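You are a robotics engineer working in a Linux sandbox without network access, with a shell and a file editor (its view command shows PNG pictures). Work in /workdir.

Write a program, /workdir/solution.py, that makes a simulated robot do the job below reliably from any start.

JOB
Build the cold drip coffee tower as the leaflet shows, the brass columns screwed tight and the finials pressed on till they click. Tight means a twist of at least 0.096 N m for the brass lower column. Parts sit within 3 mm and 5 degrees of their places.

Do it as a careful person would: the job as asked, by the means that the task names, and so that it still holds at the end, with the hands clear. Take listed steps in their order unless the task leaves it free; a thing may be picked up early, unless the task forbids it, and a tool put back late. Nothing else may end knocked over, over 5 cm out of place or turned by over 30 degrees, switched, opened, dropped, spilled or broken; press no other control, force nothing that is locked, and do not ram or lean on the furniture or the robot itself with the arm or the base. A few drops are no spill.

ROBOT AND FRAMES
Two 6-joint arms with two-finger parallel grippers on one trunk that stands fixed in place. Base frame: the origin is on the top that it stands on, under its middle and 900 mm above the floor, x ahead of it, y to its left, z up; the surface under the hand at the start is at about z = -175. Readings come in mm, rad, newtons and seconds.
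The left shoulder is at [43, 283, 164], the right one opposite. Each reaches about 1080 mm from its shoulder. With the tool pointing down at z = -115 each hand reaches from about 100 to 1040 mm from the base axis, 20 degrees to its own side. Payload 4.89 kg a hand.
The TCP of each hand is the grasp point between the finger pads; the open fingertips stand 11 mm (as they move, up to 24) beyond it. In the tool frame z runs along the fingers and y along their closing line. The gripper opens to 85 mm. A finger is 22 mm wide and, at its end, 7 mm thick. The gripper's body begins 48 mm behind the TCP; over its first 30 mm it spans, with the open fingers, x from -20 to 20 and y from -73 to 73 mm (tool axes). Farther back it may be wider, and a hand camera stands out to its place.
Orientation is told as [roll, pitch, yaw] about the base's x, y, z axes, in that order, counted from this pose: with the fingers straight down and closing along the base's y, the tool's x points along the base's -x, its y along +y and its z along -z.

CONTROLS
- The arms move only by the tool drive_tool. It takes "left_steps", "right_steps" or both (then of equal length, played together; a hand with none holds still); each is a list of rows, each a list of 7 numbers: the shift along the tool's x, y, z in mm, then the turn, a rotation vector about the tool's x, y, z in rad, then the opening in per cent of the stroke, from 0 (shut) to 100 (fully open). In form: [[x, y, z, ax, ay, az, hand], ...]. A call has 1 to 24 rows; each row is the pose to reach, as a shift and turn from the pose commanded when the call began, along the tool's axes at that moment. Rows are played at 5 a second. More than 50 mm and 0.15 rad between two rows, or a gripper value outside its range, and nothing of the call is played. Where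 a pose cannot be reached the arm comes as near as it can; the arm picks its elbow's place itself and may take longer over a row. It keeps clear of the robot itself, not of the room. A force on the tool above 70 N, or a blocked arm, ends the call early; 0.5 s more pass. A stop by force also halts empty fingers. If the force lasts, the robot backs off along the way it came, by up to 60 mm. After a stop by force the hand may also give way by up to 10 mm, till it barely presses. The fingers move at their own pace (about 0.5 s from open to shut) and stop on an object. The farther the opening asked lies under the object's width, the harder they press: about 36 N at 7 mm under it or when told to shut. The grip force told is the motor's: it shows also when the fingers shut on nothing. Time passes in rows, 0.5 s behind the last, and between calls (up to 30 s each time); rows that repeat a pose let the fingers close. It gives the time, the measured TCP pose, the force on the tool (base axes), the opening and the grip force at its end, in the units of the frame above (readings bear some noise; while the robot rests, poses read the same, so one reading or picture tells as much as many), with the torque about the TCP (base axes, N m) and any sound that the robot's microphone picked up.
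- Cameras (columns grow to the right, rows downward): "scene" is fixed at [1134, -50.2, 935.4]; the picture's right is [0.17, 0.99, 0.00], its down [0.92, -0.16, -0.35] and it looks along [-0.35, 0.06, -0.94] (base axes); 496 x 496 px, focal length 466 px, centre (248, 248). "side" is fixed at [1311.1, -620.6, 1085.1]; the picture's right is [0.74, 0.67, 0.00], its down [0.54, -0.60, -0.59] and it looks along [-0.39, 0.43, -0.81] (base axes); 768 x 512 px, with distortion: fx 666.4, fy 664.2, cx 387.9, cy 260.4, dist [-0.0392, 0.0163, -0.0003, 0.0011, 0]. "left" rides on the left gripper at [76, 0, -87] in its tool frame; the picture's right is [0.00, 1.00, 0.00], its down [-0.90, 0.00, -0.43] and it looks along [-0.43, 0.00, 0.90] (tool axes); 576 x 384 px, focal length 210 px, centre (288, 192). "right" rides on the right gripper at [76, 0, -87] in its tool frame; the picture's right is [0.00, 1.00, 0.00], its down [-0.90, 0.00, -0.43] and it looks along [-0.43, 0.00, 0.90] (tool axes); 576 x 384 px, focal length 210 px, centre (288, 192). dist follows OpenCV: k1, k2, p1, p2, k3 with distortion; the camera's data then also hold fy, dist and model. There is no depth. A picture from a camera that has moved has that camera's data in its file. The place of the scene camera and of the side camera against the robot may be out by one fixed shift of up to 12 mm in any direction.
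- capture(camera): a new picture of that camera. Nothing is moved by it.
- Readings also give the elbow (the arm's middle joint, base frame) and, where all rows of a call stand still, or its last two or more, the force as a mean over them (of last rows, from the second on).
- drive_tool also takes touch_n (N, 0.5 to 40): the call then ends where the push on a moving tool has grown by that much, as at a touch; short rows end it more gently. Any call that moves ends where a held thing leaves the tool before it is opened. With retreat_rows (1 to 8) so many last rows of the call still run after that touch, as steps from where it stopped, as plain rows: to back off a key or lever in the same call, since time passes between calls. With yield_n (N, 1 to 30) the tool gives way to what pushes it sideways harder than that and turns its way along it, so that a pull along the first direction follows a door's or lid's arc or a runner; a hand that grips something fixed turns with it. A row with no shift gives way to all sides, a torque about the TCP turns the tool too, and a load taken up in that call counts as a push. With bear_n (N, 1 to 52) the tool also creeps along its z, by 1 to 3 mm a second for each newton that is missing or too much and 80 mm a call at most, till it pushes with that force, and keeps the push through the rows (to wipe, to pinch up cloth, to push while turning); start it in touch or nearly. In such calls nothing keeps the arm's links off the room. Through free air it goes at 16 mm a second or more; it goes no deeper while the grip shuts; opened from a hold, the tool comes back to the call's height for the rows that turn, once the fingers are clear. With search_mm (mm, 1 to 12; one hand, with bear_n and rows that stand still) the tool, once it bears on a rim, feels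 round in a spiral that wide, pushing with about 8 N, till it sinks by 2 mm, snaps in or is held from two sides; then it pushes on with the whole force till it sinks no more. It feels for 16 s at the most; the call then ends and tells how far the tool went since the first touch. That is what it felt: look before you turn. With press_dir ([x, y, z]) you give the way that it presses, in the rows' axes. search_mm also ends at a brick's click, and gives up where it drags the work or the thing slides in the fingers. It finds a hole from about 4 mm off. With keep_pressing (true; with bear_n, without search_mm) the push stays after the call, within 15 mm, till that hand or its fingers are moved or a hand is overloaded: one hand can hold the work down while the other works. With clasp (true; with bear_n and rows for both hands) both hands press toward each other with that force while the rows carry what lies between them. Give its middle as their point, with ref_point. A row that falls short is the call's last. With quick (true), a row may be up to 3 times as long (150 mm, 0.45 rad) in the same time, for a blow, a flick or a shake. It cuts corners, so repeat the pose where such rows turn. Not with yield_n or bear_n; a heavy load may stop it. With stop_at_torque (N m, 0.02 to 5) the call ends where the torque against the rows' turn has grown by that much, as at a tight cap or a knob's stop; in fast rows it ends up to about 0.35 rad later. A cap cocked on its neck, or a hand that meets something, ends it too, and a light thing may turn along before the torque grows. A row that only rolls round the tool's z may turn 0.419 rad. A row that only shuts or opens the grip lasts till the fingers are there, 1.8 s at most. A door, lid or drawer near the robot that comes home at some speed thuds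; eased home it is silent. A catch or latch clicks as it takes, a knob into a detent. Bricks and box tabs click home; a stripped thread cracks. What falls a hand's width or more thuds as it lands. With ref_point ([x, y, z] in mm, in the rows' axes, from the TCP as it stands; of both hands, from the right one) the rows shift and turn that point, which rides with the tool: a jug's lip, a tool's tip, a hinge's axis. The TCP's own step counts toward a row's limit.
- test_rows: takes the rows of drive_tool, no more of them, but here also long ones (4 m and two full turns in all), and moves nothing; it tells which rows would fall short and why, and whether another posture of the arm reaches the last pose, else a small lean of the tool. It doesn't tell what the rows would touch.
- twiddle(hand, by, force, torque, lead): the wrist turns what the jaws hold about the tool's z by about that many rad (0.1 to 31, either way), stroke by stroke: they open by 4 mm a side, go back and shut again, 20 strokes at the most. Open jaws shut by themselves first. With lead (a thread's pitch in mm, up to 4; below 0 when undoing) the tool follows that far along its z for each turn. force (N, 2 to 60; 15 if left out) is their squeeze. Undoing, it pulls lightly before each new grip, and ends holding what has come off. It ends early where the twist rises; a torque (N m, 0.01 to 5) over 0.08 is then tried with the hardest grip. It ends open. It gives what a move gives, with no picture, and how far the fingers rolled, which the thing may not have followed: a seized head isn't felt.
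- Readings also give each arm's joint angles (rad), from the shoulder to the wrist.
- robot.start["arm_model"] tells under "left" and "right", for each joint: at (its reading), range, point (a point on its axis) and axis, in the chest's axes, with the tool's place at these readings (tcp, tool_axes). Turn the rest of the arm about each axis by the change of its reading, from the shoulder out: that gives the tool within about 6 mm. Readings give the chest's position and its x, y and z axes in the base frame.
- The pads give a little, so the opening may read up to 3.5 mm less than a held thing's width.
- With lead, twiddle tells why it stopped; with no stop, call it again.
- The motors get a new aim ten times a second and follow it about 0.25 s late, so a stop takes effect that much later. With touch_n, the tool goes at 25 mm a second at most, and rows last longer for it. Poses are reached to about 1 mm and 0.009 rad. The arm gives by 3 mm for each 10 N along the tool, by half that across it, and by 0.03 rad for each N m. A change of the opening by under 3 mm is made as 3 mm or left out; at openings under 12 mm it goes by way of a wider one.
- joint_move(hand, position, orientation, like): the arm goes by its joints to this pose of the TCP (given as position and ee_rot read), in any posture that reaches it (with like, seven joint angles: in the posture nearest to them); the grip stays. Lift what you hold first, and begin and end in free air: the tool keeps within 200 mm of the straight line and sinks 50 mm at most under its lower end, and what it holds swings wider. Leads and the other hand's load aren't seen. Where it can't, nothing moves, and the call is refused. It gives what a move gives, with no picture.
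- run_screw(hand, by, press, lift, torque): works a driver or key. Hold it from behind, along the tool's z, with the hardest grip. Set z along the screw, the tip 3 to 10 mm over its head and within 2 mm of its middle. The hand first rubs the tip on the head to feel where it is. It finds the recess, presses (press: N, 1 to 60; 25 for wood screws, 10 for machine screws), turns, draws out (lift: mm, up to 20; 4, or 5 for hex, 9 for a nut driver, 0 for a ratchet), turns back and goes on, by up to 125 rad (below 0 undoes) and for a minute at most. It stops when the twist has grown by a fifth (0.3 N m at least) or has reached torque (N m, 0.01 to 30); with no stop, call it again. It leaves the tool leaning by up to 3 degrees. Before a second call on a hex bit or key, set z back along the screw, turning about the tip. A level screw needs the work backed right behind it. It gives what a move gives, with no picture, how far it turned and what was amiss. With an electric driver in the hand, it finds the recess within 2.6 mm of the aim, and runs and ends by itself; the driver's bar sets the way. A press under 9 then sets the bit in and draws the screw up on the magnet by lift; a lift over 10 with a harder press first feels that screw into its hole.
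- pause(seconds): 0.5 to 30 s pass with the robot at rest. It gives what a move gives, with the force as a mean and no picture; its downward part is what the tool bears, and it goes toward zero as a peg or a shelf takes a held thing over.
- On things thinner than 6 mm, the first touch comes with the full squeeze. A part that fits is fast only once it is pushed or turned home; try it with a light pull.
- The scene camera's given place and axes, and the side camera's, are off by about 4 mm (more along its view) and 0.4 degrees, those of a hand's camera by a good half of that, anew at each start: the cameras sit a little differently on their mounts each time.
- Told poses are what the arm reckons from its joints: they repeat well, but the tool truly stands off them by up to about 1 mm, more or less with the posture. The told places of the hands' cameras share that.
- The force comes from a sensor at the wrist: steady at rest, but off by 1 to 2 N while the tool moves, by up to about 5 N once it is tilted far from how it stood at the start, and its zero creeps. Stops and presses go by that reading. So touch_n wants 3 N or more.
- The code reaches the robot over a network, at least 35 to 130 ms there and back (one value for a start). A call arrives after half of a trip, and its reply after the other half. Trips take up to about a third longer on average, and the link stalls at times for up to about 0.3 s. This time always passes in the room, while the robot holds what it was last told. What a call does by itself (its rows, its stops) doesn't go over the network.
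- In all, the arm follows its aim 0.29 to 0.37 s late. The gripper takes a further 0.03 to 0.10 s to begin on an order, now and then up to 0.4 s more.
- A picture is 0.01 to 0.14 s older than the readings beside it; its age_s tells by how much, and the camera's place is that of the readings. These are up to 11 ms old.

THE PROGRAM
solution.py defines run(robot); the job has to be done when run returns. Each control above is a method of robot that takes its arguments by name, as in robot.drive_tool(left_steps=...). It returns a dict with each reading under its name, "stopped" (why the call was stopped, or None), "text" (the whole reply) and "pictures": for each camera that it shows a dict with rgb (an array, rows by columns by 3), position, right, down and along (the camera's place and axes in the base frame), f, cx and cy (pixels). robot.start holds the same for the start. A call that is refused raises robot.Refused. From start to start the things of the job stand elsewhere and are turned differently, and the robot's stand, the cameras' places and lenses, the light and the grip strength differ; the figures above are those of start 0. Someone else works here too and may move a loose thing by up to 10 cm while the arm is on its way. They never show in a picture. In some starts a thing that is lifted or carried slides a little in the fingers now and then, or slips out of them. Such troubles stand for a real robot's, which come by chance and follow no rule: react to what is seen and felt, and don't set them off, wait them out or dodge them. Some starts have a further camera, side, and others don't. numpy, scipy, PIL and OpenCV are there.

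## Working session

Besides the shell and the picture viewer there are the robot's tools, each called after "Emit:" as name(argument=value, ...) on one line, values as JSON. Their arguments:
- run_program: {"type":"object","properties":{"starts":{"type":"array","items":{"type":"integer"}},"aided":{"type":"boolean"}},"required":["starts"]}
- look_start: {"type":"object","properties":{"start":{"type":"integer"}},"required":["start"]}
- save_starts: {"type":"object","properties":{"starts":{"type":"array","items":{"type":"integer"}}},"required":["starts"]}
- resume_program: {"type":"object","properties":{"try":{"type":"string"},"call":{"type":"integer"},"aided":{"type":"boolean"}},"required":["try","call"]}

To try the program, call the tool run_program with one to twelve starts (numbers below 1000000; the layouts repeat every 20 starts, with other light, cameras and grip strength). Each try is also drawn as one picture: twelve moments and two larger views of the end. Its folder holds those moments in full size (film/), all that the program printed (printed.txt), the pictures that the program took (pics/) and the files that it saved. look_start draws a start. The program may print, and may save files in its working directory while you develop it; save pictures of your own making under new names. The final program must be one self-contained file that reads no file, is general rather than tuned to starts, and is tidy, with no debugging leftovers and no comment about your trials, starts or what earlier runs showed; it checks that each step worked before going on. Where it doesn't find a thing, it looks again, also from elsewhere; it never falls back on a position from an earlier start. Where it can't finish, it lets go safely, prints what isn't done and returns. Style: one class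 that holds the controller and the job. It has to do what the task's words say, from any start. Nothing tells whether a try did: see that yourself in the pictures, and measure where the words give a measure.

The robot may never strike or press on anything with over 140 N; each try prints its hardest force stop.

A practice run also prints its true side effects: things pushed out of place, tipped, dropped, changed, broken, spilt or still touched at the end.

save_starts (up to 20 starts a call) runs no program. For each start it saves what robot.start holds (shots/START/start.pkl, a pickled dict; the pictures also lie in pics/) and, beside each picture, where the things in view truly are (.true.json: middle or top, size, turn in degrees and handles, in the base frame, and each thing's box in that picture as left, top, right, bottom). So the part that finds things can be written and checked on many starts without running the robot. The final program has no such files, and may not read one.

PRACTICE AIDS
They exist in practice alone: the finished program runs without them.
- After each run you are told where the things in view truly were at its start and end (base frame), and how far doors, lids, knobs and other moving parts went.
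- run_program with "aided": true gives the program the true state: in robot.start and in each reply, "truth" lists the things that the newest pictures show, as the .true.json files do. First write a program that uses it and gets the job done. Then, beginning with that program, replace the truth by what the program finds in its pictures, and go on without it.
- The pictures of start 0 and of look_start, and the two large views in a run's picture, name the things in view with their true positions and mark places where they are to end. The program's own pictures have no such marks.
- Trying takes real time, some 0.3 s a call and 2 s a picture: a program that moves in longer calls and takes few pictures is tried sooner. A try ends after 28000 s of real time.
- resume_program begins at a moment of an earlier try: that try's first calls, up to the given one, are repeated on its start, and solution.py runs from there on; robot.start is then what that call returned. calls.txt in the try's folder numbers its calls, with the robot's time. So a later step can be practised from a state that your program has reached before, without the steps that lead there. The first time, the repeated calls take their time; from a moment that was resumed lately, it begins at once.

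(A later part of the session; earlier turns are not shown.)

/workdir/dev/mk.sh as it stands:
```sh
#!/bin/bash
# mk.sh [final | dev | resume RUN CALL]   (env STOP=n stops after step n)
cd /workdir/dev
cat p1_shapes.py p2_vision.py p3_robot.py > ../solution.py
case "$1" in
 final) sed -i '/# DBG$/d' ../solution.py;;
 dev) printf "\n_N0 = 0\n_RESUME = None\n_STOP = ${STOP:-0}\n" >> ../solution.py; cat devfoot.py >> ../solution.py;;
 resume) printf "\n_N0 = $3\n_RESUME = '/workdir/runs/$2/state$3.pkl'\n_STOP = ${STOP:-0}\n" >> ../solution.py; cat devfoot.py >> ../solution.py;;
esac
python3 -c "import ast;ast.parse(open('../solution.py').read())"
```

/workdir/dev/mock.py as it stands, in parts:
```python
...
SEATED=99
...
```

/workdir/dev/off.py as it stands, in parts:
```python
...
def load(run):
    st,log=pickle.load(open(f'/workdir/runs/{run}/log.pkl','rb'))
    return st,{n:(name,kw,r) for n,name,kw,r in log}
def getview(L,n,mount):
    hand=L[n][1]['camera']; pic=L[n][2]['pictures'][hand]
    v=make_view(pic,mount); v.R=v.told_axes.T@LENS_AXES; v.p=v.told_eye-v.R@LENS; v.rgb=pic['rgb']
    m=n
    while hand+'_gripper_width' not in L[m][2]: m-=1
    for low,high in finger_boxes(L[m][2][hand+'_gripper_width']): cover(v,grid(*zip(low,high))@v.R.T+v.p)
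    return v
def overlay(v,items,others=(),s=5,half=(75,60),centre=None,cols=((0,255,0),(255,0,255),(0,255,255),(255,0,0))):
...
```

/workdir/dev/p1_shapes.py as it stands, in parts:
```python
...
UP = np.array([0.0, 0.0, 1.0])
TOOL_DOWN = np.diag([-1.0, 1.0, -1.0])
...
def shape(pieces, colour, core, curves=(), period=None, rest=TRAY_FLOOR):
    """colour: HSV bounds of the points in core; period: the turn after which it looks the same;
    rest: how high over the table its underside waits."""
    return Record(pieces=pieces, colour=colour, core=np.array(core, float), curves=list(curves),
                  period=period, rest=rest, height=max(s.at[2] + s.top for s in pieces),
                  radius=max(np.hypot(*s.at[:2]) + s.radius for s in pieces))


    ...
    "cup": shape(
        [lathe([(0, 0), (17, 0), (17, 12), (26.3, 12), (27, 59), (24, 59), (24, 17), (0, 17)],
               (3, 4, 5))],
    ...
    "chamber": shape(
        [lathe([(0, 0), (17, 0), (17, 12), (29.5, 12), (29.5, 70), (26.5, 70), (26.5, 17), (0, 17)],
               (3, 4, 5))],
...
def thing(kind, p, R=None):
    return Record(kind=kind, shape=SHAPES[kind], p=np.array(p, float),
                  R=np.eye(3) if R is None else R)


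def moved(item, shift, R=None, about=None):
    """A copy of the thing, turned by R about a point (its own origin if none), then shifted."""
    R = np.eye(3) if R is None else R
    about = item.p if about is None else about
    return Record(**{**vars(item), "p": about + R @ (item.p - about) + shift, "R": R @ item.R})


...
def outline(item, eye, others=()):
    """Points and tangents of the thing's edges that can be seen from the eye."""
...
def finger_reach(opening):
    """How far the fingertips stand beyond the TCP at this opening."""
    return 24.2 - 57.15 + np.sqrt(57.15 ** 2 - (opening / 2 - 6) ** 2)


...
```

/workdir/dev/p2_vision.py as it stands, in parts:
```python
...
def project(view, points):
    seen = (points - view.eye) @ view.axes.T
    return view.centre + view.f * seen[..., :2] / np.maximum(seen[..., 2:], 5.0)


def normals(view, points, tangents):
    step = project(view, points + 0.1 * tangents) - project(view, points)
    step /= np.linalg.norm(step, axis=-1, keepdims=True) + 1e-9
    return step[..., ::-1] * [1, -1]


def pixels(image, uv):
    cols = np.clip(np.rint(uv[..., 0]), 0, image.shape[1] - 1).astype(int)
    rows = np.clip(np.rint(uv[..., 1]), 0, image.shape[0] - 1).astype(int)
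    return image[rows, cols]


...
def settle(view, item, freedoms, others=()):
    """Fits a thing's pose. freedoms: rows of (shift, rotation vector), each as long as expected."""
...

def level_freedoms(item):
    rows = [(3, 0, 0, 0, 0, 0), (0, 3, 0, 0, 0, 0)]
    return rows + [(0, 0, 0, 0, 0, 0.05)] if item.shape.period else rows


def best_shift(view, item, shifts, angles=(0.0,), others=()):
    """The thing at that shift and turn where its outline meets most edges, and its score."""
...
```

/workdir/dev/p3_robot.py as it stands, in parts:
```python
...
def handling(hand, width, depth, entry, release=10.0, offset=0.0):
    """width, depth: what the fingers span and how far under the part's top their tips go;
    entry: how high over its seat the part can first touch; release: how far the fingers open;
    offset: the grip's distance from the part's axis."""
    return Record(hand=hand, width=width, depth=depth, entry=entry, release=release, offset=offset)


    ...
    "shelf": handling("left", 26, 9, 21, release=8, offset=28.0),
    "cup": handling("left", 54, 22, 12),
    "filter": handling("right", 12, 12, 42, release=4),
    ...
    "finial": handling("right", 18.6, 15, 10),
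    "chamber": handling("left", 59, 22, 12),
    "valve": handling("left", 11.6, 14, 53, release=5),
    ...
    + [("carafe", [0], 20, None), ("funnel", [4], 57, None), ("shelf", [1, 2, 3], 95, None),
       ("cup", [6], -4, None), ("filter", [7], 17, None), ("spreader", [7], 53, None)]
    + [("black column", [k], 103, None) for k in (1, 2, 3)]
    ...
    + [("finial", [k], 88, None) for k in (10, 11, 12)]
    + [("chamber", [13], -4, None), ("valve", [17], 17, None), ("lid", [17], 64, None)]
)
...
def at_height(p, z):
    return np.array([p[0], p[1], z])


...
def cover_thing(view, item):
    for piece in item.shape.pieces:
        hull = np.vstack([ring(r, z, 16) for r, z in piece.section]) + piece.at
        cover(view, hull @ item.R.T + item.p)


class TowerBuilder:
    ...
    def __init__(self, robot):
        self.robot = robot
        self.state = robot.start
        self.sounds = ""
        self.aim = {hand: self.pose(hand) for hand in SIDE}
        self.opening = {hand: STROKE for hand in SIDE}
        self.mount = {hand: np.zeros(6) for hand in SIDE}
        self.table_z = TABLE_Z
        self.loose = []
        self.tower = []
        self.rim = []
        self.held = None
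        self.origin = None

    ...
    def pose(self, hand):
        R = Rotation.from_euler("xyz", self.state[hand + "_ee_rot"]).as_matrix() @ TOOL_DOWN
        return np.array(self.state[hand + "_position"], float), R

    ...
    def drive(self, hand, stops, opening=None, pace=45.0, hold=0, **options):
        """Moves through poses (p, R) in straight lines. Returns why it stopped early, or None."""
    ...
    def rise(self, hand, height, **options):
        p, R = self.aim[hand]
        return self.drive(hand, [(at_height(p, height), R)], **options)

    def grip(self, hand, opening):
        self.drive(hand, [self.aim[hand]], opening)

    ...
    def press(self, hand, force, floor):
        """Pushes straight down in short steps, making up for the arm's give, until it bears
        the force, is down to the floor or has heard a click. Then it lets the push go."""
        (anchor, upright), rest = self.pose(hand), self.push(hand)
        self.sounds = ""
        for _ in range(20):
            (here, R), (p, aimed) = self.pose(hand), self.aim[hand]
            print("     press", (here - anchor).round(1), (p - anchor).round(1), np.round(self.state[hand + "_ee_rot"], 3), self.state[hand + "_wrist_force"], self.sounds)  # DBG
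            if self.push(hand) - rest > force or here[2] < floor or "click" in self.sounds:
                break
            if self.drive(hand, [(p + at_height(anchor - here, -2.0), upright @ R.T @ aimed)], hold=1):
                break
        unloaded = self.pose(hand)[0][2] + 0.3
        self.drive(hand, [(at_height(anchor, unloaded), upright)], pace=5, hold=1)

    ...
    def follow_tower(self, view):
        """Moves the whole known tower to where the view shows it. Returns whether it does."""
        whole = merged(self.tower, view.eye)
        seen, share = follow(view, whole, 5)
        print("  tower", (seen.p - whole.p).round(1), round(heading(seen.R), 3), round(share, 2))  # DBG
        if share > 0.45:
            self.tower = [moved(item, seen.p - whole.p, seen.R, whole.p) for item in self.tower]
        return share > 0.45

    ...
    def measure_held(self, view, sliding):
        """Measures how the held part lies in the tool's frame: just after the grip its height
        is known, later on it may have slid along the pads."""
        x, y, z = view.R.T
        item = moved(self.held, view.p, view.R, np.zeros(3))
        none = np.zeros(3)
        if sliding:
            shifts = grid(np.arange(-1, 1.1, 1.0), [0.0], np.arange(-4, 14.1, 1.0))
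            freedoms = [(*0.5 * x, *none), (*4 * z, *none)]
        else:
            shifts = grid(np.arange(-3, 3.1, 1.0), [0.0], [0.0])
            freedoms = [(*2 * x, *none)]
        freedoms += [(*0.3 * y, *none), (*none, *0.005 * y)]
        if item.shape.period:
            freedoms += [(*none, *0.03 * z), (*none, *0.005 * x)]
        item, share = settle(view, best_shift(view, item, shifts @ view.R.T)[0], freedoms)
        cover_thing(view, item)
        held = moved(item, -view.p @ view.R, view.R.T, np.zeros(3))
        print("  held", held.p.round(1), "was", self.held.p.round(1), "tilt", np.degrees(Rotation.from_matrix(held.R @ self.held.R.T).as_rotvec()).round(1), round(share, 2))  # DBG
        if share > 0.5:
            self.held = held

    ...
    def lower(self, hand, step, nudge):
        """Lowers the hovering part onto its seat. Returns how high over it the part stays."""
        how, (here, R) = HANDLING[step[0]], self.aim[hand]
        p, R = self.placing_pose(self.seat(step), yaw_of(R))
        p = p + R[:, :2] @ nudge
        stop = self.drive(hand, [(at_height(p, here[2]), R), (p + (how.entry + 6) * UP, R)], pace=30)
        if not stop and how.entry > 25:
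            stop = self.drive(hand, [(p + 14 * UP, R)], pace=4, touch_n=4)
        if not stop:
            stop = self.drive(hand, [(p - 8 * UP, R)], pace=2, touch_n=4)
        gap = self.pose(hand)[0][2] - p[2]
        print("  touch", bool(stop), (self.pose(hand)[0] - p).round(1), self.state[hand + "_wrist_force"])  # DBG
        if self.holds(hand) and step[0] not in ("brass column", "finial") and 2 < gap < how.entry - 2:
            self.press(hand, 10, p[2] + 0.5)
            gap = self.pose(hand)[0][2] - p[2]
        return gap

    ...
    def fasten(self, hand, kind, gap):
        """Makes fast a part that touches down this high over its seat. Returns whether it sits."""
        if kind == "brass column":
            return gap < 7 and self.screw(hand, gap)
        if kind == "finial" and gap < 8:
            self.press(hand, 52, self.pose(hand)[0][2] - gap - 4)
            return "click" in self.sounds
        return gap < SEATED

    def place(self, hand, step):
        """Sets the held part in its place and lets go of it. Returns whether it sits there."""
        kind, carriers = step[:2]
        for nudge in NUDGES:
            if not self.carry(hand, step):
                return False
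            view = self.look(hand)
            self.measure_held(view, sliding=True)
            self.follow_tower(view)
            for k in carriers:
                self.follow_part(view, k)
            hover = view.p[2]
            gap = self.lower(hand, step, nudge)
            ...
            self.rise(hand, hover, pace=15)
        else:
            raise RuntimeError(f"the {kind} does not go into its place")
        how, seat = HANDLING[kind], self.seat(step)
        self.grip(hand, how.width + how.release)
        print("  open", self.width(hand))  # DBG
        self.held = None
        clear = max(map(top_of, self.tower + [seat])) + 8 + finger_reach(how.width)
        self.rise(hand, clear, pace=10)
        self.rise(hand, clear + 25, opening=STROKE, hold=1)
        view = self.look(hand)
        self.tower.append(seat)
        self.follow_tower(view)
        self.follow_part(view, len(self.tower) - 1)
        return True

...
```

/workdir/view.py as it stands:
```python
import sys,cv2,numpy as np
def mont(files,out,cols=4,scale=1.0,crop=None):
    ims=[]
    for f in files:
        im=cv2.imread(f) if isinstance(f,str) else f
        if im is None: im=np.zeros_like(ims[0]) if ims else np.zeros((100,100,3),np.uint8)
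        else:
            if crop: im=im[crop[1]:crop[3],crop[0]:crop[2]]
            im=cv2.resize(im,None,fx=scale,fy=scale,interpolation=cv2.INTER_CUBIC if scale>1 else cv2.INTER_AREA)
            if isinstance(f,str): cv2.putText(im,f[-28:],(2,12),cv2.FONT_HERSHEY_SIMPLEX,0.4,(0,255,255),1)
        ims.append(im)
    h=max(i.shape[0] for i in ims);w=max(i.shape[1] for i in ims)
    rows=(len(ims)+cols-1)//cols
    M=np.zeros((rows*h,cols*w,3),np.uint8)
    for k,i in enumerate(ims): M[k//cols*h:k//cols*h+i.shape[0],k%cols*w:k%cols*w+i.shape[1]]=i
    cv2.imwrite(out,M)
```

View /workdir/runs/009_start1/film.png

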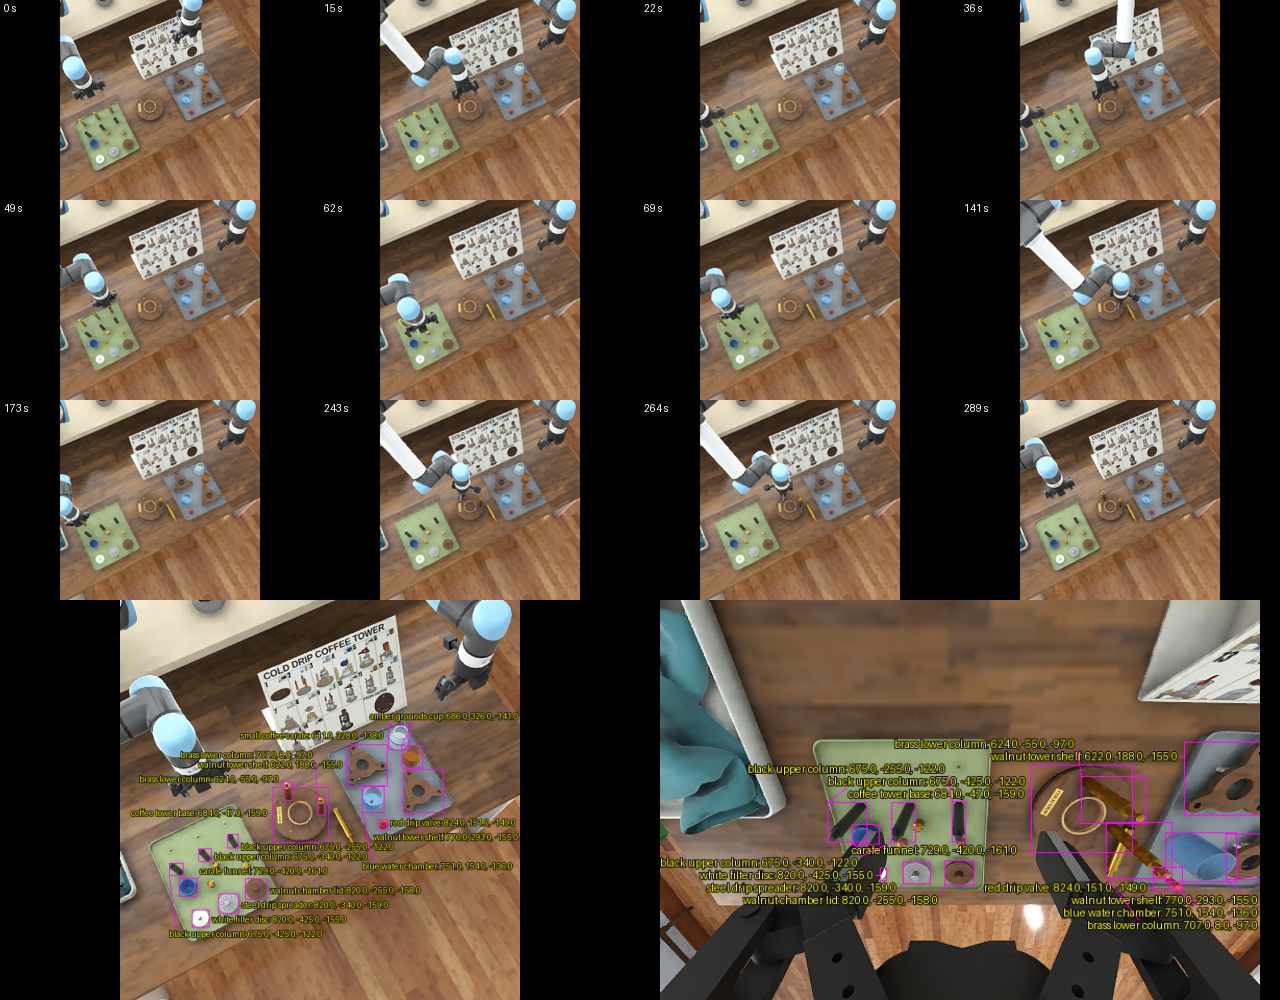

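```bash
cd /workdir; cat > dev/t2.py <<'EOF'
exec(open('/workdir/dev/off.py').read())
st,L=load('009_start1'); S=pickle.load(open('/workdir/runs/009_start1/state69.pkl','rb'))
caps=[n for n in L if L[n][0]=='capture']; print(caps)
for n in range(28,36):
    r=L[n][2]
    if L[n][0]!='capture': print(n,r['t'],r['right_position'],r['right_gripper_width'],r['right_gripper_force'],len(L[n][1]['right_steps']),r['stopped'])
for n in range(55,66):
    r=L[n][2]
    if L[n][0]!='capture': print(n,r['t'],r['right_position'],r['right_gripper_width'],r['right_gripper_force'],r['right_wrist_force'])
    else: print(n,[(t['centre'],t['tilt'],t['size']) for t in r['truth'] if 'brass' in t['name']])
ims=[]
for n in (41,44,58,61):
    n=min(caps,key=lambda c:abs(c-n))
    v=getview(L,n,S['mount']['right'])
    it=thing('brass column',v.p+v.R@[0.3,-0.4,85.2],v.R@TOOL_DOWN)
    ims.append(overlay(v,[it],s=5,half=(35,75)))
mont(ims,'/workdir/v/h.png',4)
EOF
python3 dev/t2.py
```

```text
[3, 5, 7, 9, 11, 14, 16, 18, 20, 22, 25, 27, 31, 35, 37, 41, 44, 52, 54, 58, 61, 69, 71, 73, 75, 77, 79, 81]
28 49.8 [604.4, -254.9, -24.7] 32.3 0.0 2 None
29 53.0 [604.6, -254.0, -86.4] 32.3 0.0 13 None
30 54.1 [604.5, -254.0, -86.4] 17.9 38.1 1 None
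32 55.5 [604.3, -254.0, -65.5] 17.9 38.0 3 None
33 59.1 [707.8, 8.6, 1.6] 0.0 27.9 17 stopped in row 16 (right hand): the held thing left the tool; the commanded pose is now the measured one
34 61.5 [735.5, -310.7, 77.5] 85.1 0.1 9 None
55 169.2 [604.3, -424.2, -24.9] 32.7 0.1 [0.0, -0.7, 1.1]
56 172.5 [604.2, -424.2, -85.7] 32.7 0.0 [0.6, -1.1, 0.9]
57 173.6 [604.3, -424.3, -85.6] 17.9 38.0 [0.7, -1.3, 1.1]
58 [([605.0, -425.0, -113.0], 0, [18.0, 18.0, 116.0]), ([707.0, 8.0, -97.0], 0, [18.0, 18.0, 116.0])]
59 174.8 [604.1, -424.2, -65.6] 17.9 38.8 [-0.5, -1.0, -0.3]
60 178.8 [624.2, -54.0, 60.4] 17.5 37.7 [-0.3, -0.5, -0.4]
61 [([625.0, -54.0, 33.0], 0, [18.0, 18.0, 116.0]), ([707.0, 8.0, -97.0], 0, [18.0, 18.0, 116.0])]
62 180.7 [625.2, -54.4, -52.9] 17.5 37.5 [-0.2, -1.1, 0.5]
63 183.0 [624.2, -55.2, -66.6] 17.5 37.5 [-2.4, -4.2, -0.4]
64 243.0 [623.5, -54.4, -69.7] 27.7 0.0 [-0.7, -1.3, 0.8]
65 263.8 [623.6, -54.4, -70.0] 27.0 0.0 [-0.1, -0.9, 1.0]
```

View /workdir/v/h.png

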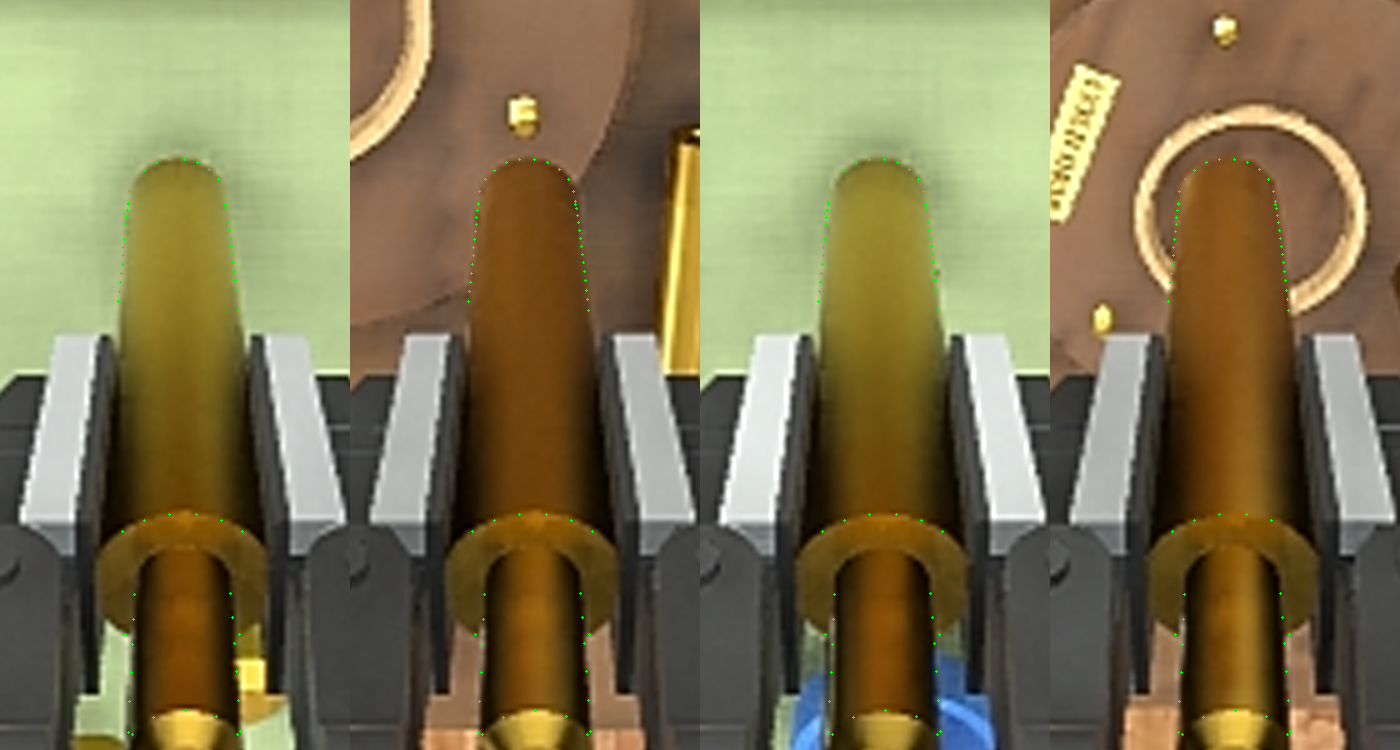

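```bash
cd /workdir/dev; python3 - <<'EOF'
s=open('p1_shapes.py').read()
s=s.replace("(17, 12), (26.3, 12), (27, 59), (24, 59), (24, 17), (0, 17)","(17, 13.5), (26.6, 13.5), (27, 59), (24, 59), (24, 17.5), (0, 17.5)")
s=s.replace("(17, 12), (29.5, 12), (29.5, 70), (26.5, 70), (26.5, 17), (0, 17)","(17, 13.5), (29.5, 13.5), (29.5, 70), (26.5, 70), (26.5, 17.5), (0, 17.5)")
open('p1_shapes.py','w').write(s)
s=open('p2_vision.py').read()
s=s.replace('''def level_freedoms(item):''','''def apart(view, item, other):
    """By how many pixels the outlines of two poses of a thing lie apart in the view."""
    points, tangents = outline(item, view.eye)
    steps = project(view, (points - item.p) @ item.R @ other.R.T + other.p) - project(view, points)
    across = np.abs((steps * normals(view, points, tangents)).sum(axis=1))
    return np.percentile(across * pixels(view.free, project(view, points)), 90)


def level_freedoms(item):''')
open('p2_vision.py','w').write(s)
s=open('p3_robot.py').read()
s=s.replace('''("cup", [6], -4, None), ("filter", [7], 17, None)''','''("cup", [6], -5.5, None), ("filter", [7], 17.5, None)''')
s=s.replace('''("chamber", [13], -4, None), ("valve", [17], 17, None)''','''("chamber", [13], -5.5, None), ("valve", [17], 17.5, None)''')
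s=s.replace('handling("left", 54, 22, 12)','handling("left", 54, 22, 14)').replace('handling("left", 59, 22, 12)','handling("left", 59, 22, 14)')
s=s.replace("at_height(anchor - here, -2.0)","at_height(anchor - here, -2.5)")
s=s.replace('''        item = moved(self.held, view.p, view.R, np.zeros(3))
        none''','''        before = moved(self.held, view.p, view.R, np.zeros(3))
        none''')
s=s.replace('''        freedoms += [(*0.3 * y, *none), (*none, *0.005 * y)]
        if item.shape.period:''','''        freedoms += [(*0.3 * y, *none), (*none, *(0.03 if sliding else 0.005) * y)]
        if before.shape.period:''')
s=s.replace('''        item, share = settle(view, best_shift(view, item, shifts @ view.R.T)[0], freedoms)
        cover_thing(view, item)
''','''        item, share = settle(view, best_shift(view, before, shifts @ view.R.T)[0], freedoms)
        change = apart(view, before, item)
        cover_thing(view, item)
''')
s=s.replace('''round(share, 2))  # DBG
        if share > 0.5:
            self.held = held''','''round(share, 2), "px", round(change, 2))  # DBG
        if share > 0.5 and (change > 1.0 or not sliding):
            self.held = held''')
s=s.replace('''            gap = self.pose(hand)[0][2] - p[2]
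        return gap
''','''            gap = self.pose(hand)[0][2] - p[2]
        if gap < 7:
            self.drive(hand, [(p + (gap + 0.2) * UP, R)])
        return gap
''')
s=s.replace('''        if kind == "finial" and gap < 8:
            self.press(hand, 52, self.pose(hand)[0][2] - gap - 4)
            return "click" in self.sounds
        return gap < SEATED
''','''        return gap < SEATED

    def snap_on(self, hand, finial):
        """Presses on a finial with the shut fingertips. Returns whether it clicked."""
        p, R = finial.p + (finial.shape.height + finger_reach(0)) * UP, self.aim[hand][1]
        self.drive(hand, [(p + 10 * UP, R)])
        self.grip(hand, 0)
        self.sounds = ""
        self.drive(hand, [(p - 3 * UP, R)], pace=2.5, touch_n=4)
        print("  top", (self.pose(hand)[0] - p).round(1))  # DBG
        self.press(hand, 55, p[2] - 4)
        print("  top", (self.pose(hand)[0] - p).round(1))  # DBG
        return "click" in self.sounds
''')
s=s.replace('''        self.sounds = ""
        for _ in range(20):''','''        for _ in range(20):''')
s=s.replace('''            self.press(hand, 10, p[2] + 0.5)''','''            self.sounds = ""
            self.press(hand, 10, p[2] + 0.5)''')
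s=s.replace('''        self.rise(hand, clear, pace=10)
''','''        self.rise(hand, clear, pace=10)
        if kind == "finial" and not self.snap_on(hand, seat):
            print("NO CLICK")  # DBG
''')
open('p3_robot.py','w').write(s)
EOF
./mk.sh dev; cd ..; timeout 550 python3 dev/mock.py 009_start2 2>&1 | grep -v 'pic #' | grep -v heard | cut -c1-170 | grep -v '^survey' | grep -E "held|Trace|Error|line|step" | head -70
```

```text
--- step 1 call 22 t 0.0 real 5 cpu 5
  held [ 0.4  0.2 85.4] was [ 0.4  0.  85.4] tilt [ 0.  -0.2  0. ] 0.75 px 0.56
  held [ 0.2  0.  85.8] was [ 0.4  0.2 85.4] tilt [-0.   0.1  0. ] 0.83 px 0.4
--- step 2 call 42 t 0.0 real 6 cpu 6
  held [ 0.3 -0.  85.3] was [ 0.1  0.  85.3] tilt [-0. -0.  0.] 0.63 px 0.26
  held [ 0.5 -0.1 85.2] was [ 0.3 -0.  85.3] tilt [ 0. -0.  0.] 0.87 px 0.19
--- step 3 call 59 t 0.0 real 7 cpu 7
  held [ 0.6 -0.1 84.4] was [ 0.3  0.  84.4] tilt [-0.  -0.2  0. ] 0.61 px 0.74
  held [ 0.5 -0.3 84.4] was [ 0.6 -0.1 84.4] tilt [ 0.  -0.2 -0. ] 0.8 px 0.41
--- step 4 call 76 t 0.0 real 7 cpu 7
  held [-0.7  0.2 77.8] was [ 0.   0.  77.8] tilt [-0.  -0.6  0. ] 0.83 px 0.54
  held [-0.7  0.2 77.1] was [-0.7  0.2 77.8] tilt [-0.  -0.4  0. ] 0.91 px 0.33
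--- step 5 call 95 t 0.0 real 10 cpu 10
  held [ 0.6 -0.2 32.1] was [ 0.5  0.  32.1] tilt [-0.   0.2 -0. ] 0.84 px 0.28
  held [ 1.8 -0.1 27.6] was [ 0.6 -0.2 32.1] tilt [ 0.  -1.8 -0. ] 0.71 px 3.98
--- step 6 call 112 t 0.0 real 10 cpu 10
  held [  0.4 -27.5  23.4] was [  0.  -28.   23.4] tilt [-0.6  0.4  0.1] 0.83 px 1.22
  held [  0.2 -27.6  23.9] was [  0.4 -27.5  23.4] tilt [0.2 0.1 0.1] 0.72 px 0.45
--- step 7 call 129 t 0.0 real 11 cpu 11
  held [ 0.1  0.1 57.6] was [-0.1  0.  57.6] tilt [ 0. -0. -0.] 0.86 px 0.33
  held [ 0.3  0.2 58.2] was [ 0.1  0.1 57.6] tilt [ 0.   0.5 -0. ] 0.97 px 0.41
--- step 8 call 145 t 0.0 real 11 cpu 11
  held [-0.2 -0.2 44.9] was [-0.7  0.  44.9] tilt [-0.  0.  0.] 0.69 px 0.74
  held [ 0.8 -0.3 42.9] was [-0.2 -0.2 44.9] tilt [ 0.  -0.2  0. ] 0.74 px 0.56
--- step 9 call 163 t 0.0 real 12 cpu 12
  held [ 0.2 -0.2 35.8] was [ 0.1  0.  35.8] tilt [ 0.  0. -0.] 0.7 px 0.38
  held [ 0.3 -0.3 35.4] was [ 0.2 -0.2 35.8] tilt [-0.   0.5  0. ] 0.73 px 0.32
--- step 10 call 179 t 0.0 real 12 cpu 12
  held [-0.1  0.1 71.4] was [-0.3  0.  71.4] tilt [ 0.  -0.1 -0. ] 0.77 px 0.54
  held [ 0.9  0.2 70.4] was [-0.1  0.1 71.4] tilt [-0.  -0.4 -0. ] 0.27 px 0.65
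--- step 11 call 195 t 0.0 real 13 cpu 13
  held [ 0.2 -0.  71.1] was [ 0.   0.  71.1] tilt [-0.  -0.2 -0. ] 0.73 px 0.61
  held [-0.  -0.1 72. ] was [ 0.2 -0.  71.1] tilt [ 0.   0.3 -0. ] 0.9 px 0.29
--- step 12 call 211 t 0.0 real 13 cpu 13
  held [ 0.3 -0.2 71.7] was [ 0.5  0.  71.7] tilt [ 0.  -0.2 -0. ] 0.75 px 0.39
  held [ 0.1 -0.3 72.4] was [ 0.3 -0.2 71.7] tilt [ 0.   0.2 -0. ] 0.85 px 0.4
--- step 13 call 227 t 0.0 real 14 cpu 14
  held [  0.3 -27.5  23.3] was [  0.4 -28.   23.3] tilt [-0.6  0.4 -0.2] 0.86 px 0.87
  held [  0.  -27.7  23.8] was [  0.3 -27.5  23.3] tilt [ 0.1 -0.   0.1] 0.87 px 0.42
--- step 14 call 244 t 0.0 real 14 cpu 15
  held [ 0.1 -0.1 28.6] was [-0.7  0.  28.6] tilt [-0.  -0.1 -0. ] 0.82 px 1.04
  held [ 0.  -0.2 28.2] was [ 0.1 -0.1 28.6] tilt [ 0. -1. -0.] 0.88 px 0.21
--- step 15 call 265 t 0.0 real 15 cpu 15
  held [-39.   0.  71.] was [-39.   0.  71.] tilt [ 0. -0. -0.] 0.4 px 0.01
  held [-40.   -0.2  72.5] was [-39.   0.  71.] tilt [ 0.  -0.1 -0. ] 0.41 px 0.3
--- step 16 call 285 t 0.0 real 16 cpu 16
  held [32.6  0.6 71.6] was [32.6  0.  71.6] tilt [ 0. -0. -0.] 0.78 px 0.84
  held [32.7  0.4 83.7] was [32.6  0.6 71.6] tilt [ 0. -0. -0.] 0.26 px 5.09
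--- step 17 call 305 t 0.0 real 16 cpu 16
  held [96.9 -0.  70.5] was [94.   0.  70.5] tilt [-0.  0.  0.] 0.02 px 7.14
  held [93.   0.  80.6] was [94.   0.  70.5] tilt [-0.   0.2 -0. ] 0.08 px 8.34
--- step 18 call 322 t 0.0 real 17 cpu 17
  held [28.2 -0.  70.7] was [31.1  0.  70.7] tilt [-0. -0.  0.] 0.08 px 3.86
  held [31.3  0.1 77.1] was [31.1  0.  70.7] tilt [-0.  -0.1 -0. ] 0.05 px 2.61
--- step 19 call 339 t 0.0 real 18 cpu 18
  held [-46.    0.   28.4] was [-43.9   0.   28.4] tilt [ 0. -0. -0.] 0.1 px 2.2
  held [-44.9   0.   25.9] was [-43.9   0.   28.4] tilt [ 0.  0. -0.] 0.21 px 4.07
```

```bash
cd /workdir/dev; python3 - <<'EOF'
s=open('p3_robot.py').read()
s=s.replace('''        item, share = settle(view, best_shift(view, before, shifts @ view.R.T)[0], freedoms)
''','''        item, share = settle(view, before, freedoms)
        far, far_share = settle(view, best_shift(view, before, shifts @ view.R.T)[0], freedoms)
        if far_share > share + 0.1:
            item, share = far, far_share
''')
open('p3_robot.py','w').write(s)
EOF
./mk.sh dev; cd ..; timeout 550 python3 dev/mock.py 009_start2 2>&1 | grep -E "Trace|Error|line|end call" | head
```

```text
--- end call 357 real 19 Fri Jan  1 20:47:46 2027 Fri Jan  1 20:48:05 2027
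```

Emit:
run_program(starts=[3,4,5,6,7,8,9,10,11,12,13,14], aided=true)

```text
start 3: the program ran to its end; ended at 833 s after 408 calls; force stops 0; side effects: none; picture: runs/010_start3/film.png
truly, at the start (base frame, mm): coffee tower base middle [659.0, -76.0, -159.0], turned 105.0 degrees; small coffee carafe middle [650.0, 345.0, -138.0], turned 85.0 degrees; carafe funnel middle [750.0, -430.0, -161.0], turned 90.0 degrees; black upper column middle [675.0, -425.0, -122.0], turned 90.0 degrees; black upper column middle [675.0, -340.0, -122.0], turned 90.0 degrees; black upper column middle [675.0, -255.0, -122.0], turned 90.0 degrees; walnut tower shelf middle [652.0, 205.0, -155.0], turned 85.0 degrees; walnut tower shelf middle [807.0, 301.0, -155.0], turned 85.0 degrees; amber grounds cup middle [725.0, 339.0, -141.0], turned 85.0 degrees; white filter disc middle [820.0, -425.0, -155.0], turned 90.0 degrees; steel drip spreader middle [820.0, -340.0, -159.0], turned 90.0 degrees; blue water chamber middle [779.0, 163.0, -136.0], turned 85.0 degrees; red drip valve middle [852.0, 156.0, -149.0], turned 85.0 degrees; walnut chamber lid middle [820.0, -255.0, -158.0], turned 90.0 degrees; brass lower column middle [605.0, -425.0, -113.0], turned 90.0 degrees; brass lower column middle [605.0, -340.0, -113.0], turned 90.0 degrees
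truly, at the end (base frame, mm): coffee tower base middle [659.0, -76.0, -159.0], turned 105.0 degrees; small coffee carafe middle [658.0, -76.0, -122.0], turned 105.0 degrees; carafe funnel middle [658.0, -76.0, -88.0], turned 75.0 degrees; black upper column middle [675.0, -18.0, -3.0], turned 122.0 degrees; black upper column middle [702.0, -119.0, -3.0], turned 78.0 degrees; black upper column middle [601.0, -92.0, -3.0], turned 86.0 degrees; walnut tower shelf middle [645.0, -80.0, -56.0], turned 105.0 degrees; walnut tower shelf middle [645.0, -80.0, 32.0], turned 104.0 degrees; amber grounds cup middle [660.0, -75.0, -36.0], turned 85.0 degrees; white filter disc middle [660.0, -75.0, -32.0], turned 90.0 degrees; steel drip spreader middle [659.0, -75.0, -1.0], turned 90.0 degrees; blue water chamber middle [659.0, -76.0, 57.0], turned 90.0 degrees; red drip valve middle [660.0, -75.0, 62.0], turned 85.0 degrees; walnut chamber lid middle [659.0, -75.0, 99.0], turned 90.0 degrees; brass lower column middle [675.0, -19.0, -97.0], turned 97.0 degrees; brass lower column middle [702.0, -119.0, -97.0], turned 96.0 degrees
 -1.4  -0.3 -15. ] [ 0.002 -0.007  0.003] [0.2, 0.1, 26.4] snap
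     press [ 0.8  0.5 -1.5] [ -1.6  -0.3 -17.5] [0.    0.    0.004] [-0.1, -1.0, 30.0] snap
     press [ 0.3  0.2 -1.5] [ -2.4  -0.8 -20. ] [ 0.002 -0.005  0.004] [0.3, 0.2, 36.0] snap
     press [ 0.7  0.3 -1.6] [ -2.7  -1.  -22.5] [-0.003 -0.004  0.004] [-0.3, 0.2, 39.2] snap
     press [ 0.3  0.3 -1.6] [ -3.4  -1.3 -25. ] [-0.002 -0.005  0.004] [-0.1, 0.7, 43.5] snap
  top [-0.3  0.3 -1.2]
NO CLICK
      pic #356
  tower [-0.4  0.2  0. ] -0.002 0.8
  part finial [674.9 -17.6  37.1] [-0.1  0.1] -0.002 0.83
--- step 17 call 356 t 749.8 real 1398 cpu 20
      pic #359
pick chamber [ 779.   163.4 -169.9] 0.82 yaw 0.0 clear 62.3
  width 58.0
      pic #363
  held [ 0.2 -0.  67.9] was [ 0.2  0.  67.9] tilt [-0.  -0.2 -0. ] 0.8 px 0.32
place chamber None 57.2 yaw 0.0 clear 70.1
      pic #366
  held [ 0.1  0.  69.1] was [ 0.2 -0.  67.9] tilt [-0.   0.4 -0. ] 0.98 px 0.22
  tower [-0.3 -0.4  0. ] 0.002 0.82
  part shelf [659.  -76.3  29.1] [ 0.4 -0. ] -0.795 0.83
  touch True [ 0.3 -0.9  0.1] [-0.6, 0.4, 0.5]
  open 69.2
      pic #373
  tower [-0.3  0.4  0. ] -0.001 0.71
  part chamber [658.3 -75.5  23.6] [-0.5  0.4] -0.001 0.89
--- step 18 call 373 t 777.6 real 1443 cpu 21
      pic #375
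pick valve [ 850.9  156.8 -169.9] 0.85 yaw 0.0 clear 155.4
  width 12.0
      pic #379
  held [ 0.3  0.  52.9] was [ 0.2  0.  52.9] tilt [-0.   0.1  0. ] 0.81 px 0.16
place valve None 12.0 yaw 0.0 clear 49.9
      pic #382
  held [ 0.5  0.1 52.8] was [ 0.3  0.  52.9] tilt [0.  0.4 0. ] 0.86 px 0.1
  tower [0.2 0.2 0. ] 0.0 0.83
  part chamber [658.4 -75.2  23.6] [0.  0.1] -0.0 0.95
  touch True [ 0.1 -0.8  0.4] [0.0, 0.5, 0.0]
  open 16.3
      pic #390
  tower [ 0.  -0.2  0. ] 0.001 0.77
  part valve [658.5 -74.9  41.1] [0.  0.5] 0.001 0.7
--- step 19 call 390 t 803.7 real 1486 cpu 22
      pic #393
pick lid [ 820.1 -254.4 -169.9] 0.75 yaw 0.0 clear 18.7
  width 18.1
      pic #397
  held [ 0.2  0.2 37.9] was [ 0.1  0.  37.9] tilt [-0.  0.  0.] 0.85 px 0.31
place lid None 18.1 yaw 0.0 clear 71.1
      pic #400
  held [-0.3  0.2 38.9] was [ 0.2  0.2 37.9] tilt [-0.   0.1  0. ] 0.84 px 0.36
  tower [0.8 0.  0. ] -0.002 0.77
  part chamber [659.6 -75.3  23.6] [0.3 0.1] -0.002 0.97
  touch True [ 0.6 -0.2 -0.7] [0.3, 0.0, -0.2]
  open 27.6
      pic #407
  tower [-0.3 -0.2  0. ] -0.0 0.77
  part lid [658.7 -75.2  87.6] [-0.6  0.2] -0.0 0.7
--- end call 408 real 1528 Fri Jan  1 20:51:15 2027 Fri Jan  1 21:16:43 2027

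start 4: the program ran to its end; ended at 50 s after 31 calls; force stops 0; side effects: none; picture: runs/010_start4/film.png
truly, at the start (base frame, mm): coffee tower base middle [730.0, -69.0, -159.0], turned 106.0 degrees; small coffee carafe middle [622.0, 329.0, -138.0], turned 91.0 degrees; carafe funnel middle [752.0, -451.0, -161.0], turned 75.0 degrees; black upper column middle [675.0, -425.0, -122.0], turned 90.0 degrees; black upper column middle [675.0, -340.0, -122.0], turned 90.0 degrees; black upper column middle [675.0, -255.0, -122.0], turned 90.0 degrees; walnut tower shelf middle [639.0, 189.0, -155.0], turned 91.0 degrees; walnut tower shelf middle [783.0, 301.0, -155.0], turned 91.0 degrees; amber grounds cup middle [697.0, 330.0, -141.0], turned 91.0 degrees; white filter disc middle [820.0, -425.0, -155.0], turned 90.0 degrees; steel drip spreader middle [820.0, -340.0, -159.0], turned 90.0 degrees; blue water chamber middle [770.0, 161.0, -136.0], turned 91.0 degrees; red drip valve middle [843.0, 162.0, -149.0], turned 91.0 degrees; walnut chamber lid middle [820.0, -255.0, -158.0], turned 90.0 degrees; brass lower column middle [605.0, -425.0, -113.0], turned 90.0 degrees; brass lower column middle [605.0, -340.0, -113.0], turned 90.0 degrees
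truly, at the end (base frame, mm): coffee tower base middle [730.0, -69.0, -159.0], turned 106.0 degrees; small coffee carafe middle [622.0, 329.0, -138.0], turned 91.0 degrees; carafe funnel middle [752.0, -451.0, -161.0], turned 75.0 degrees; black upper column middle [675.0, -425.0, -122.0], turned 90.0 degrees; black upper column middle [675.0, -340.0, -122.0], turned 90.0 degrees; black upper column middle [675.0, -255.0, -122.0], turned 90.0 degrees; walnut tower shelf middle [639.0, 189.0, -155.0], turned 91.0 degrees; walnut tower shelf middle [783.0, 301.0, -155.0], turned 91.0 degrees; amber grounds cup middle [697.0, 330.0, -141.0], turned 91.0 degrees; white filter disc middle [820.0, -425.0, -155.0], turned 90.0 degrees; steel drip spreader middle [820.0, -340.0, -159.0], turned 90.0 degrees; blue water chamber middle [770.0, 161.0, -136.0], turned 91.0 degrees; red drip valve middle [843.0, 162.0, -149.0], turned 91.0 degrees; walnut chamber lid middle [820.0, -255.0, -158.0], turned 90.0 degrees; brass lower column middle [605.0, -425.0, -113.0], turned 90.0 degrees; brass lower column middle [605.0, -340.0, -113.0], turned 90.0 degrees
      pic #3
      pic #5
      pic #7
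      pic #9
      pic #11
right calibrated [-1.4275e+00 -3.8973e+00  7.2836e+00  1.8300e-02  1.0000e-03 -2.0400e-02
 -1.3264e+00 -2.4185e+00 -2.6149e+00 -5.9000e-03] 0.6128560993425858
      pic #13
      pic #15
      pic #17
      pic #19
      pic #21
right calibrated [-1.5704e+00 -3.1618e+00  5.7693e+00  1.7900e-02 -4.0000e-04 -1.8800e-02
 -3.3740e-01 -3.0844e+00 -1.4367e+00 -2.0300e-02] 0.5881924198250729
      pic #23
      pic #25
      pic #27
      pic #29
      pic #31
right calibrated [-2.0017e+00 -2.6035e+00  5.6828e+00  1.5500e-02 -2.8000e-03 -1.7600e-02
 -6.1300e-01 -3.2349e+00 -1.1117e+00 -2.1000e-02] 0.6010248901903368
Traceback (most recent call last):
  File "solution.py", line 1045, in run
    b.build()
    ~~~~~~~^^
  File "solution.py", line 1001, in build
    self.calibrate(hand)
    ~~~~~~~~~~~~~~^^^^^^
  File "solution.py", line 718, in calibrate
    raise RuntimeError("the base could not be measured")
RuntimeError: the base could not be measured
--- end call 31 real 95 Fri Jan  1 20:50:20 2027 Fri Jan  1 20:51:55 2027

start 5: the program ran to its end; ended at 824 s after 397 calls; force stops 0; side effects: none; picture: runs/010_start5/film.png
truly, at the start (base frame, mm): coffee tower base middle [779.0, -84.0, -159.0], turned -79.0 degrees; small coffee carafe middle [616.0, 337.0, -138.0], turned 85.0 degrees; carafe funnel middle [754.0, -431.0, -161.0], turned 92.0 degrees; black upper column middle [679.0, -429.0, -122.0], turned 92.0 degrees; black upper column middle [676.0, -344.0, -122.0], turned 92.0 degrees; black upper column middle [673.0, -259.0, -122.0], turned 92.0 degrees; walnut tower shelf middle [618.0, 196.0, -155.0], turned 85.0 degrees; walnut tower shelf middle [772.0, 293.0, -155.0], turned 85.0 degrees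; amber grounds cup middle [691.0, 330.0, -141.0], turned 85.0 degrees; white filter disc middle [824.0, -424.0, -155.0], turned 92.0 degrees; steel drip spreader middle [821.0, -339.0, -159.0], turned 92.0 degrees; blue water chamber middle [745.0, 154.0, -136.0], turned 85.0 degrees; red drip valve middle [818.0, 148.0, -149.0], turned 85.0 degrees; walnut chamber lid middle [818.0, -254.0, -158.0], turned 92.0 degrees; brass lower column middle [609.0, -431.0, -113.0], turned 92.0 degrees; brass lower column middle [606.0, -346.0, -113.0], turned 92.0 degrees
truly, at the end (base frame, mm): coffee tower base middle [779.0, -84.0, -159.0], turned -79.0 degrees; small coffee carafe middle [777.0, -85.0, -122.0], turned 95.0 degrees; carafe funnel middle [776.0, -85.0, -88.0], turned 71.0 degrees; black upper column middle [759.0, -141.0, -3.0], turned 77.0 degrees; black upper column middle [739.0, -39.0, -3.0], turned 77.0 degrees; black upper column middle [837.0, -73.0, -3.0], turned 98.0 degrees; walnut tower shelf middle [768.0, -72.0, -56.0], turned 41.0 degrees; walnut tower shelf middle [769.0, -73.0, 32.0], turned 41.0 degrees; amber grounds cup middle [778.0, -84.0, -36.0], turned 86.0 degrees; white filter disc middle [777.0, -84.0, -32.0], turned 92.0 degrees; steel drip spreader middle [778.0, -83.0, -1.0], turned 92.0 degrees; blue water chamber middle [778.0, -84.0, 57.0], turned 84.0 degrees; red drip valve middle [779.0, -84.0, 62.0], turned 84.0 degrees; walnut chamber lid middle [778.0, -84.0, 99.0], turned 92.0 degrees; brass lower column middle [759.0, -141.0, -97.0], turned 99.0 degrees; brass lower column middle [739.0, -39.0, -97.0], turned 98.0 degrees
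7, -0.7, 26.6] 
      #338 drive_tool ['heard: snap']
     press [-0.1 -0.3 -1.9] [ -1.9   0.1 -17.5] [ 0.007 -0.004  0.003] [-0.3, -1.3, 30.1] snap
     press [ 0.2  0.  -1.9] [ -1.8   0.4 -20. ] [ 0.    -0.002  0.002] [-0.8, -1.5, 33.1] snap
     press [ 1.   0.4 -1.9] [ -2.    0.4 -22.5] [ 0.    -0.002  0.002] [-1.3, -2.2, 38.6] snap
     press [ 0.3  0.2 -1.6] [ -3.  -0. -25.] [0.004 0.    0.002] [-1.0, -2.7, 42.4] snap
  top [ 0.4  0.5 -1.1]
NO CLICK
      pic #345
  tower [-0.1 -0.3  0. ] 0.001 0.86
  part finial [ 759.  -140.9   36.7] [ 0.2 -0.1] 0.001 0.91
--- step 17 call 345 t 743.7 real 1371 cpu 21
      pic #348
pick chamber [ 744.6  154.6 -170.3] 0.61 yaw 0.0 clear 62.4
  width 58.0
      pic #352
  held [ 0.4 -0.  67.6] was [ 0.3  0.  67.6] tilt [ 0. -0. -0.] 0.96 px 0.26
place chamber None 58.0 yaw 0.0 clear 68.8
      pic #355
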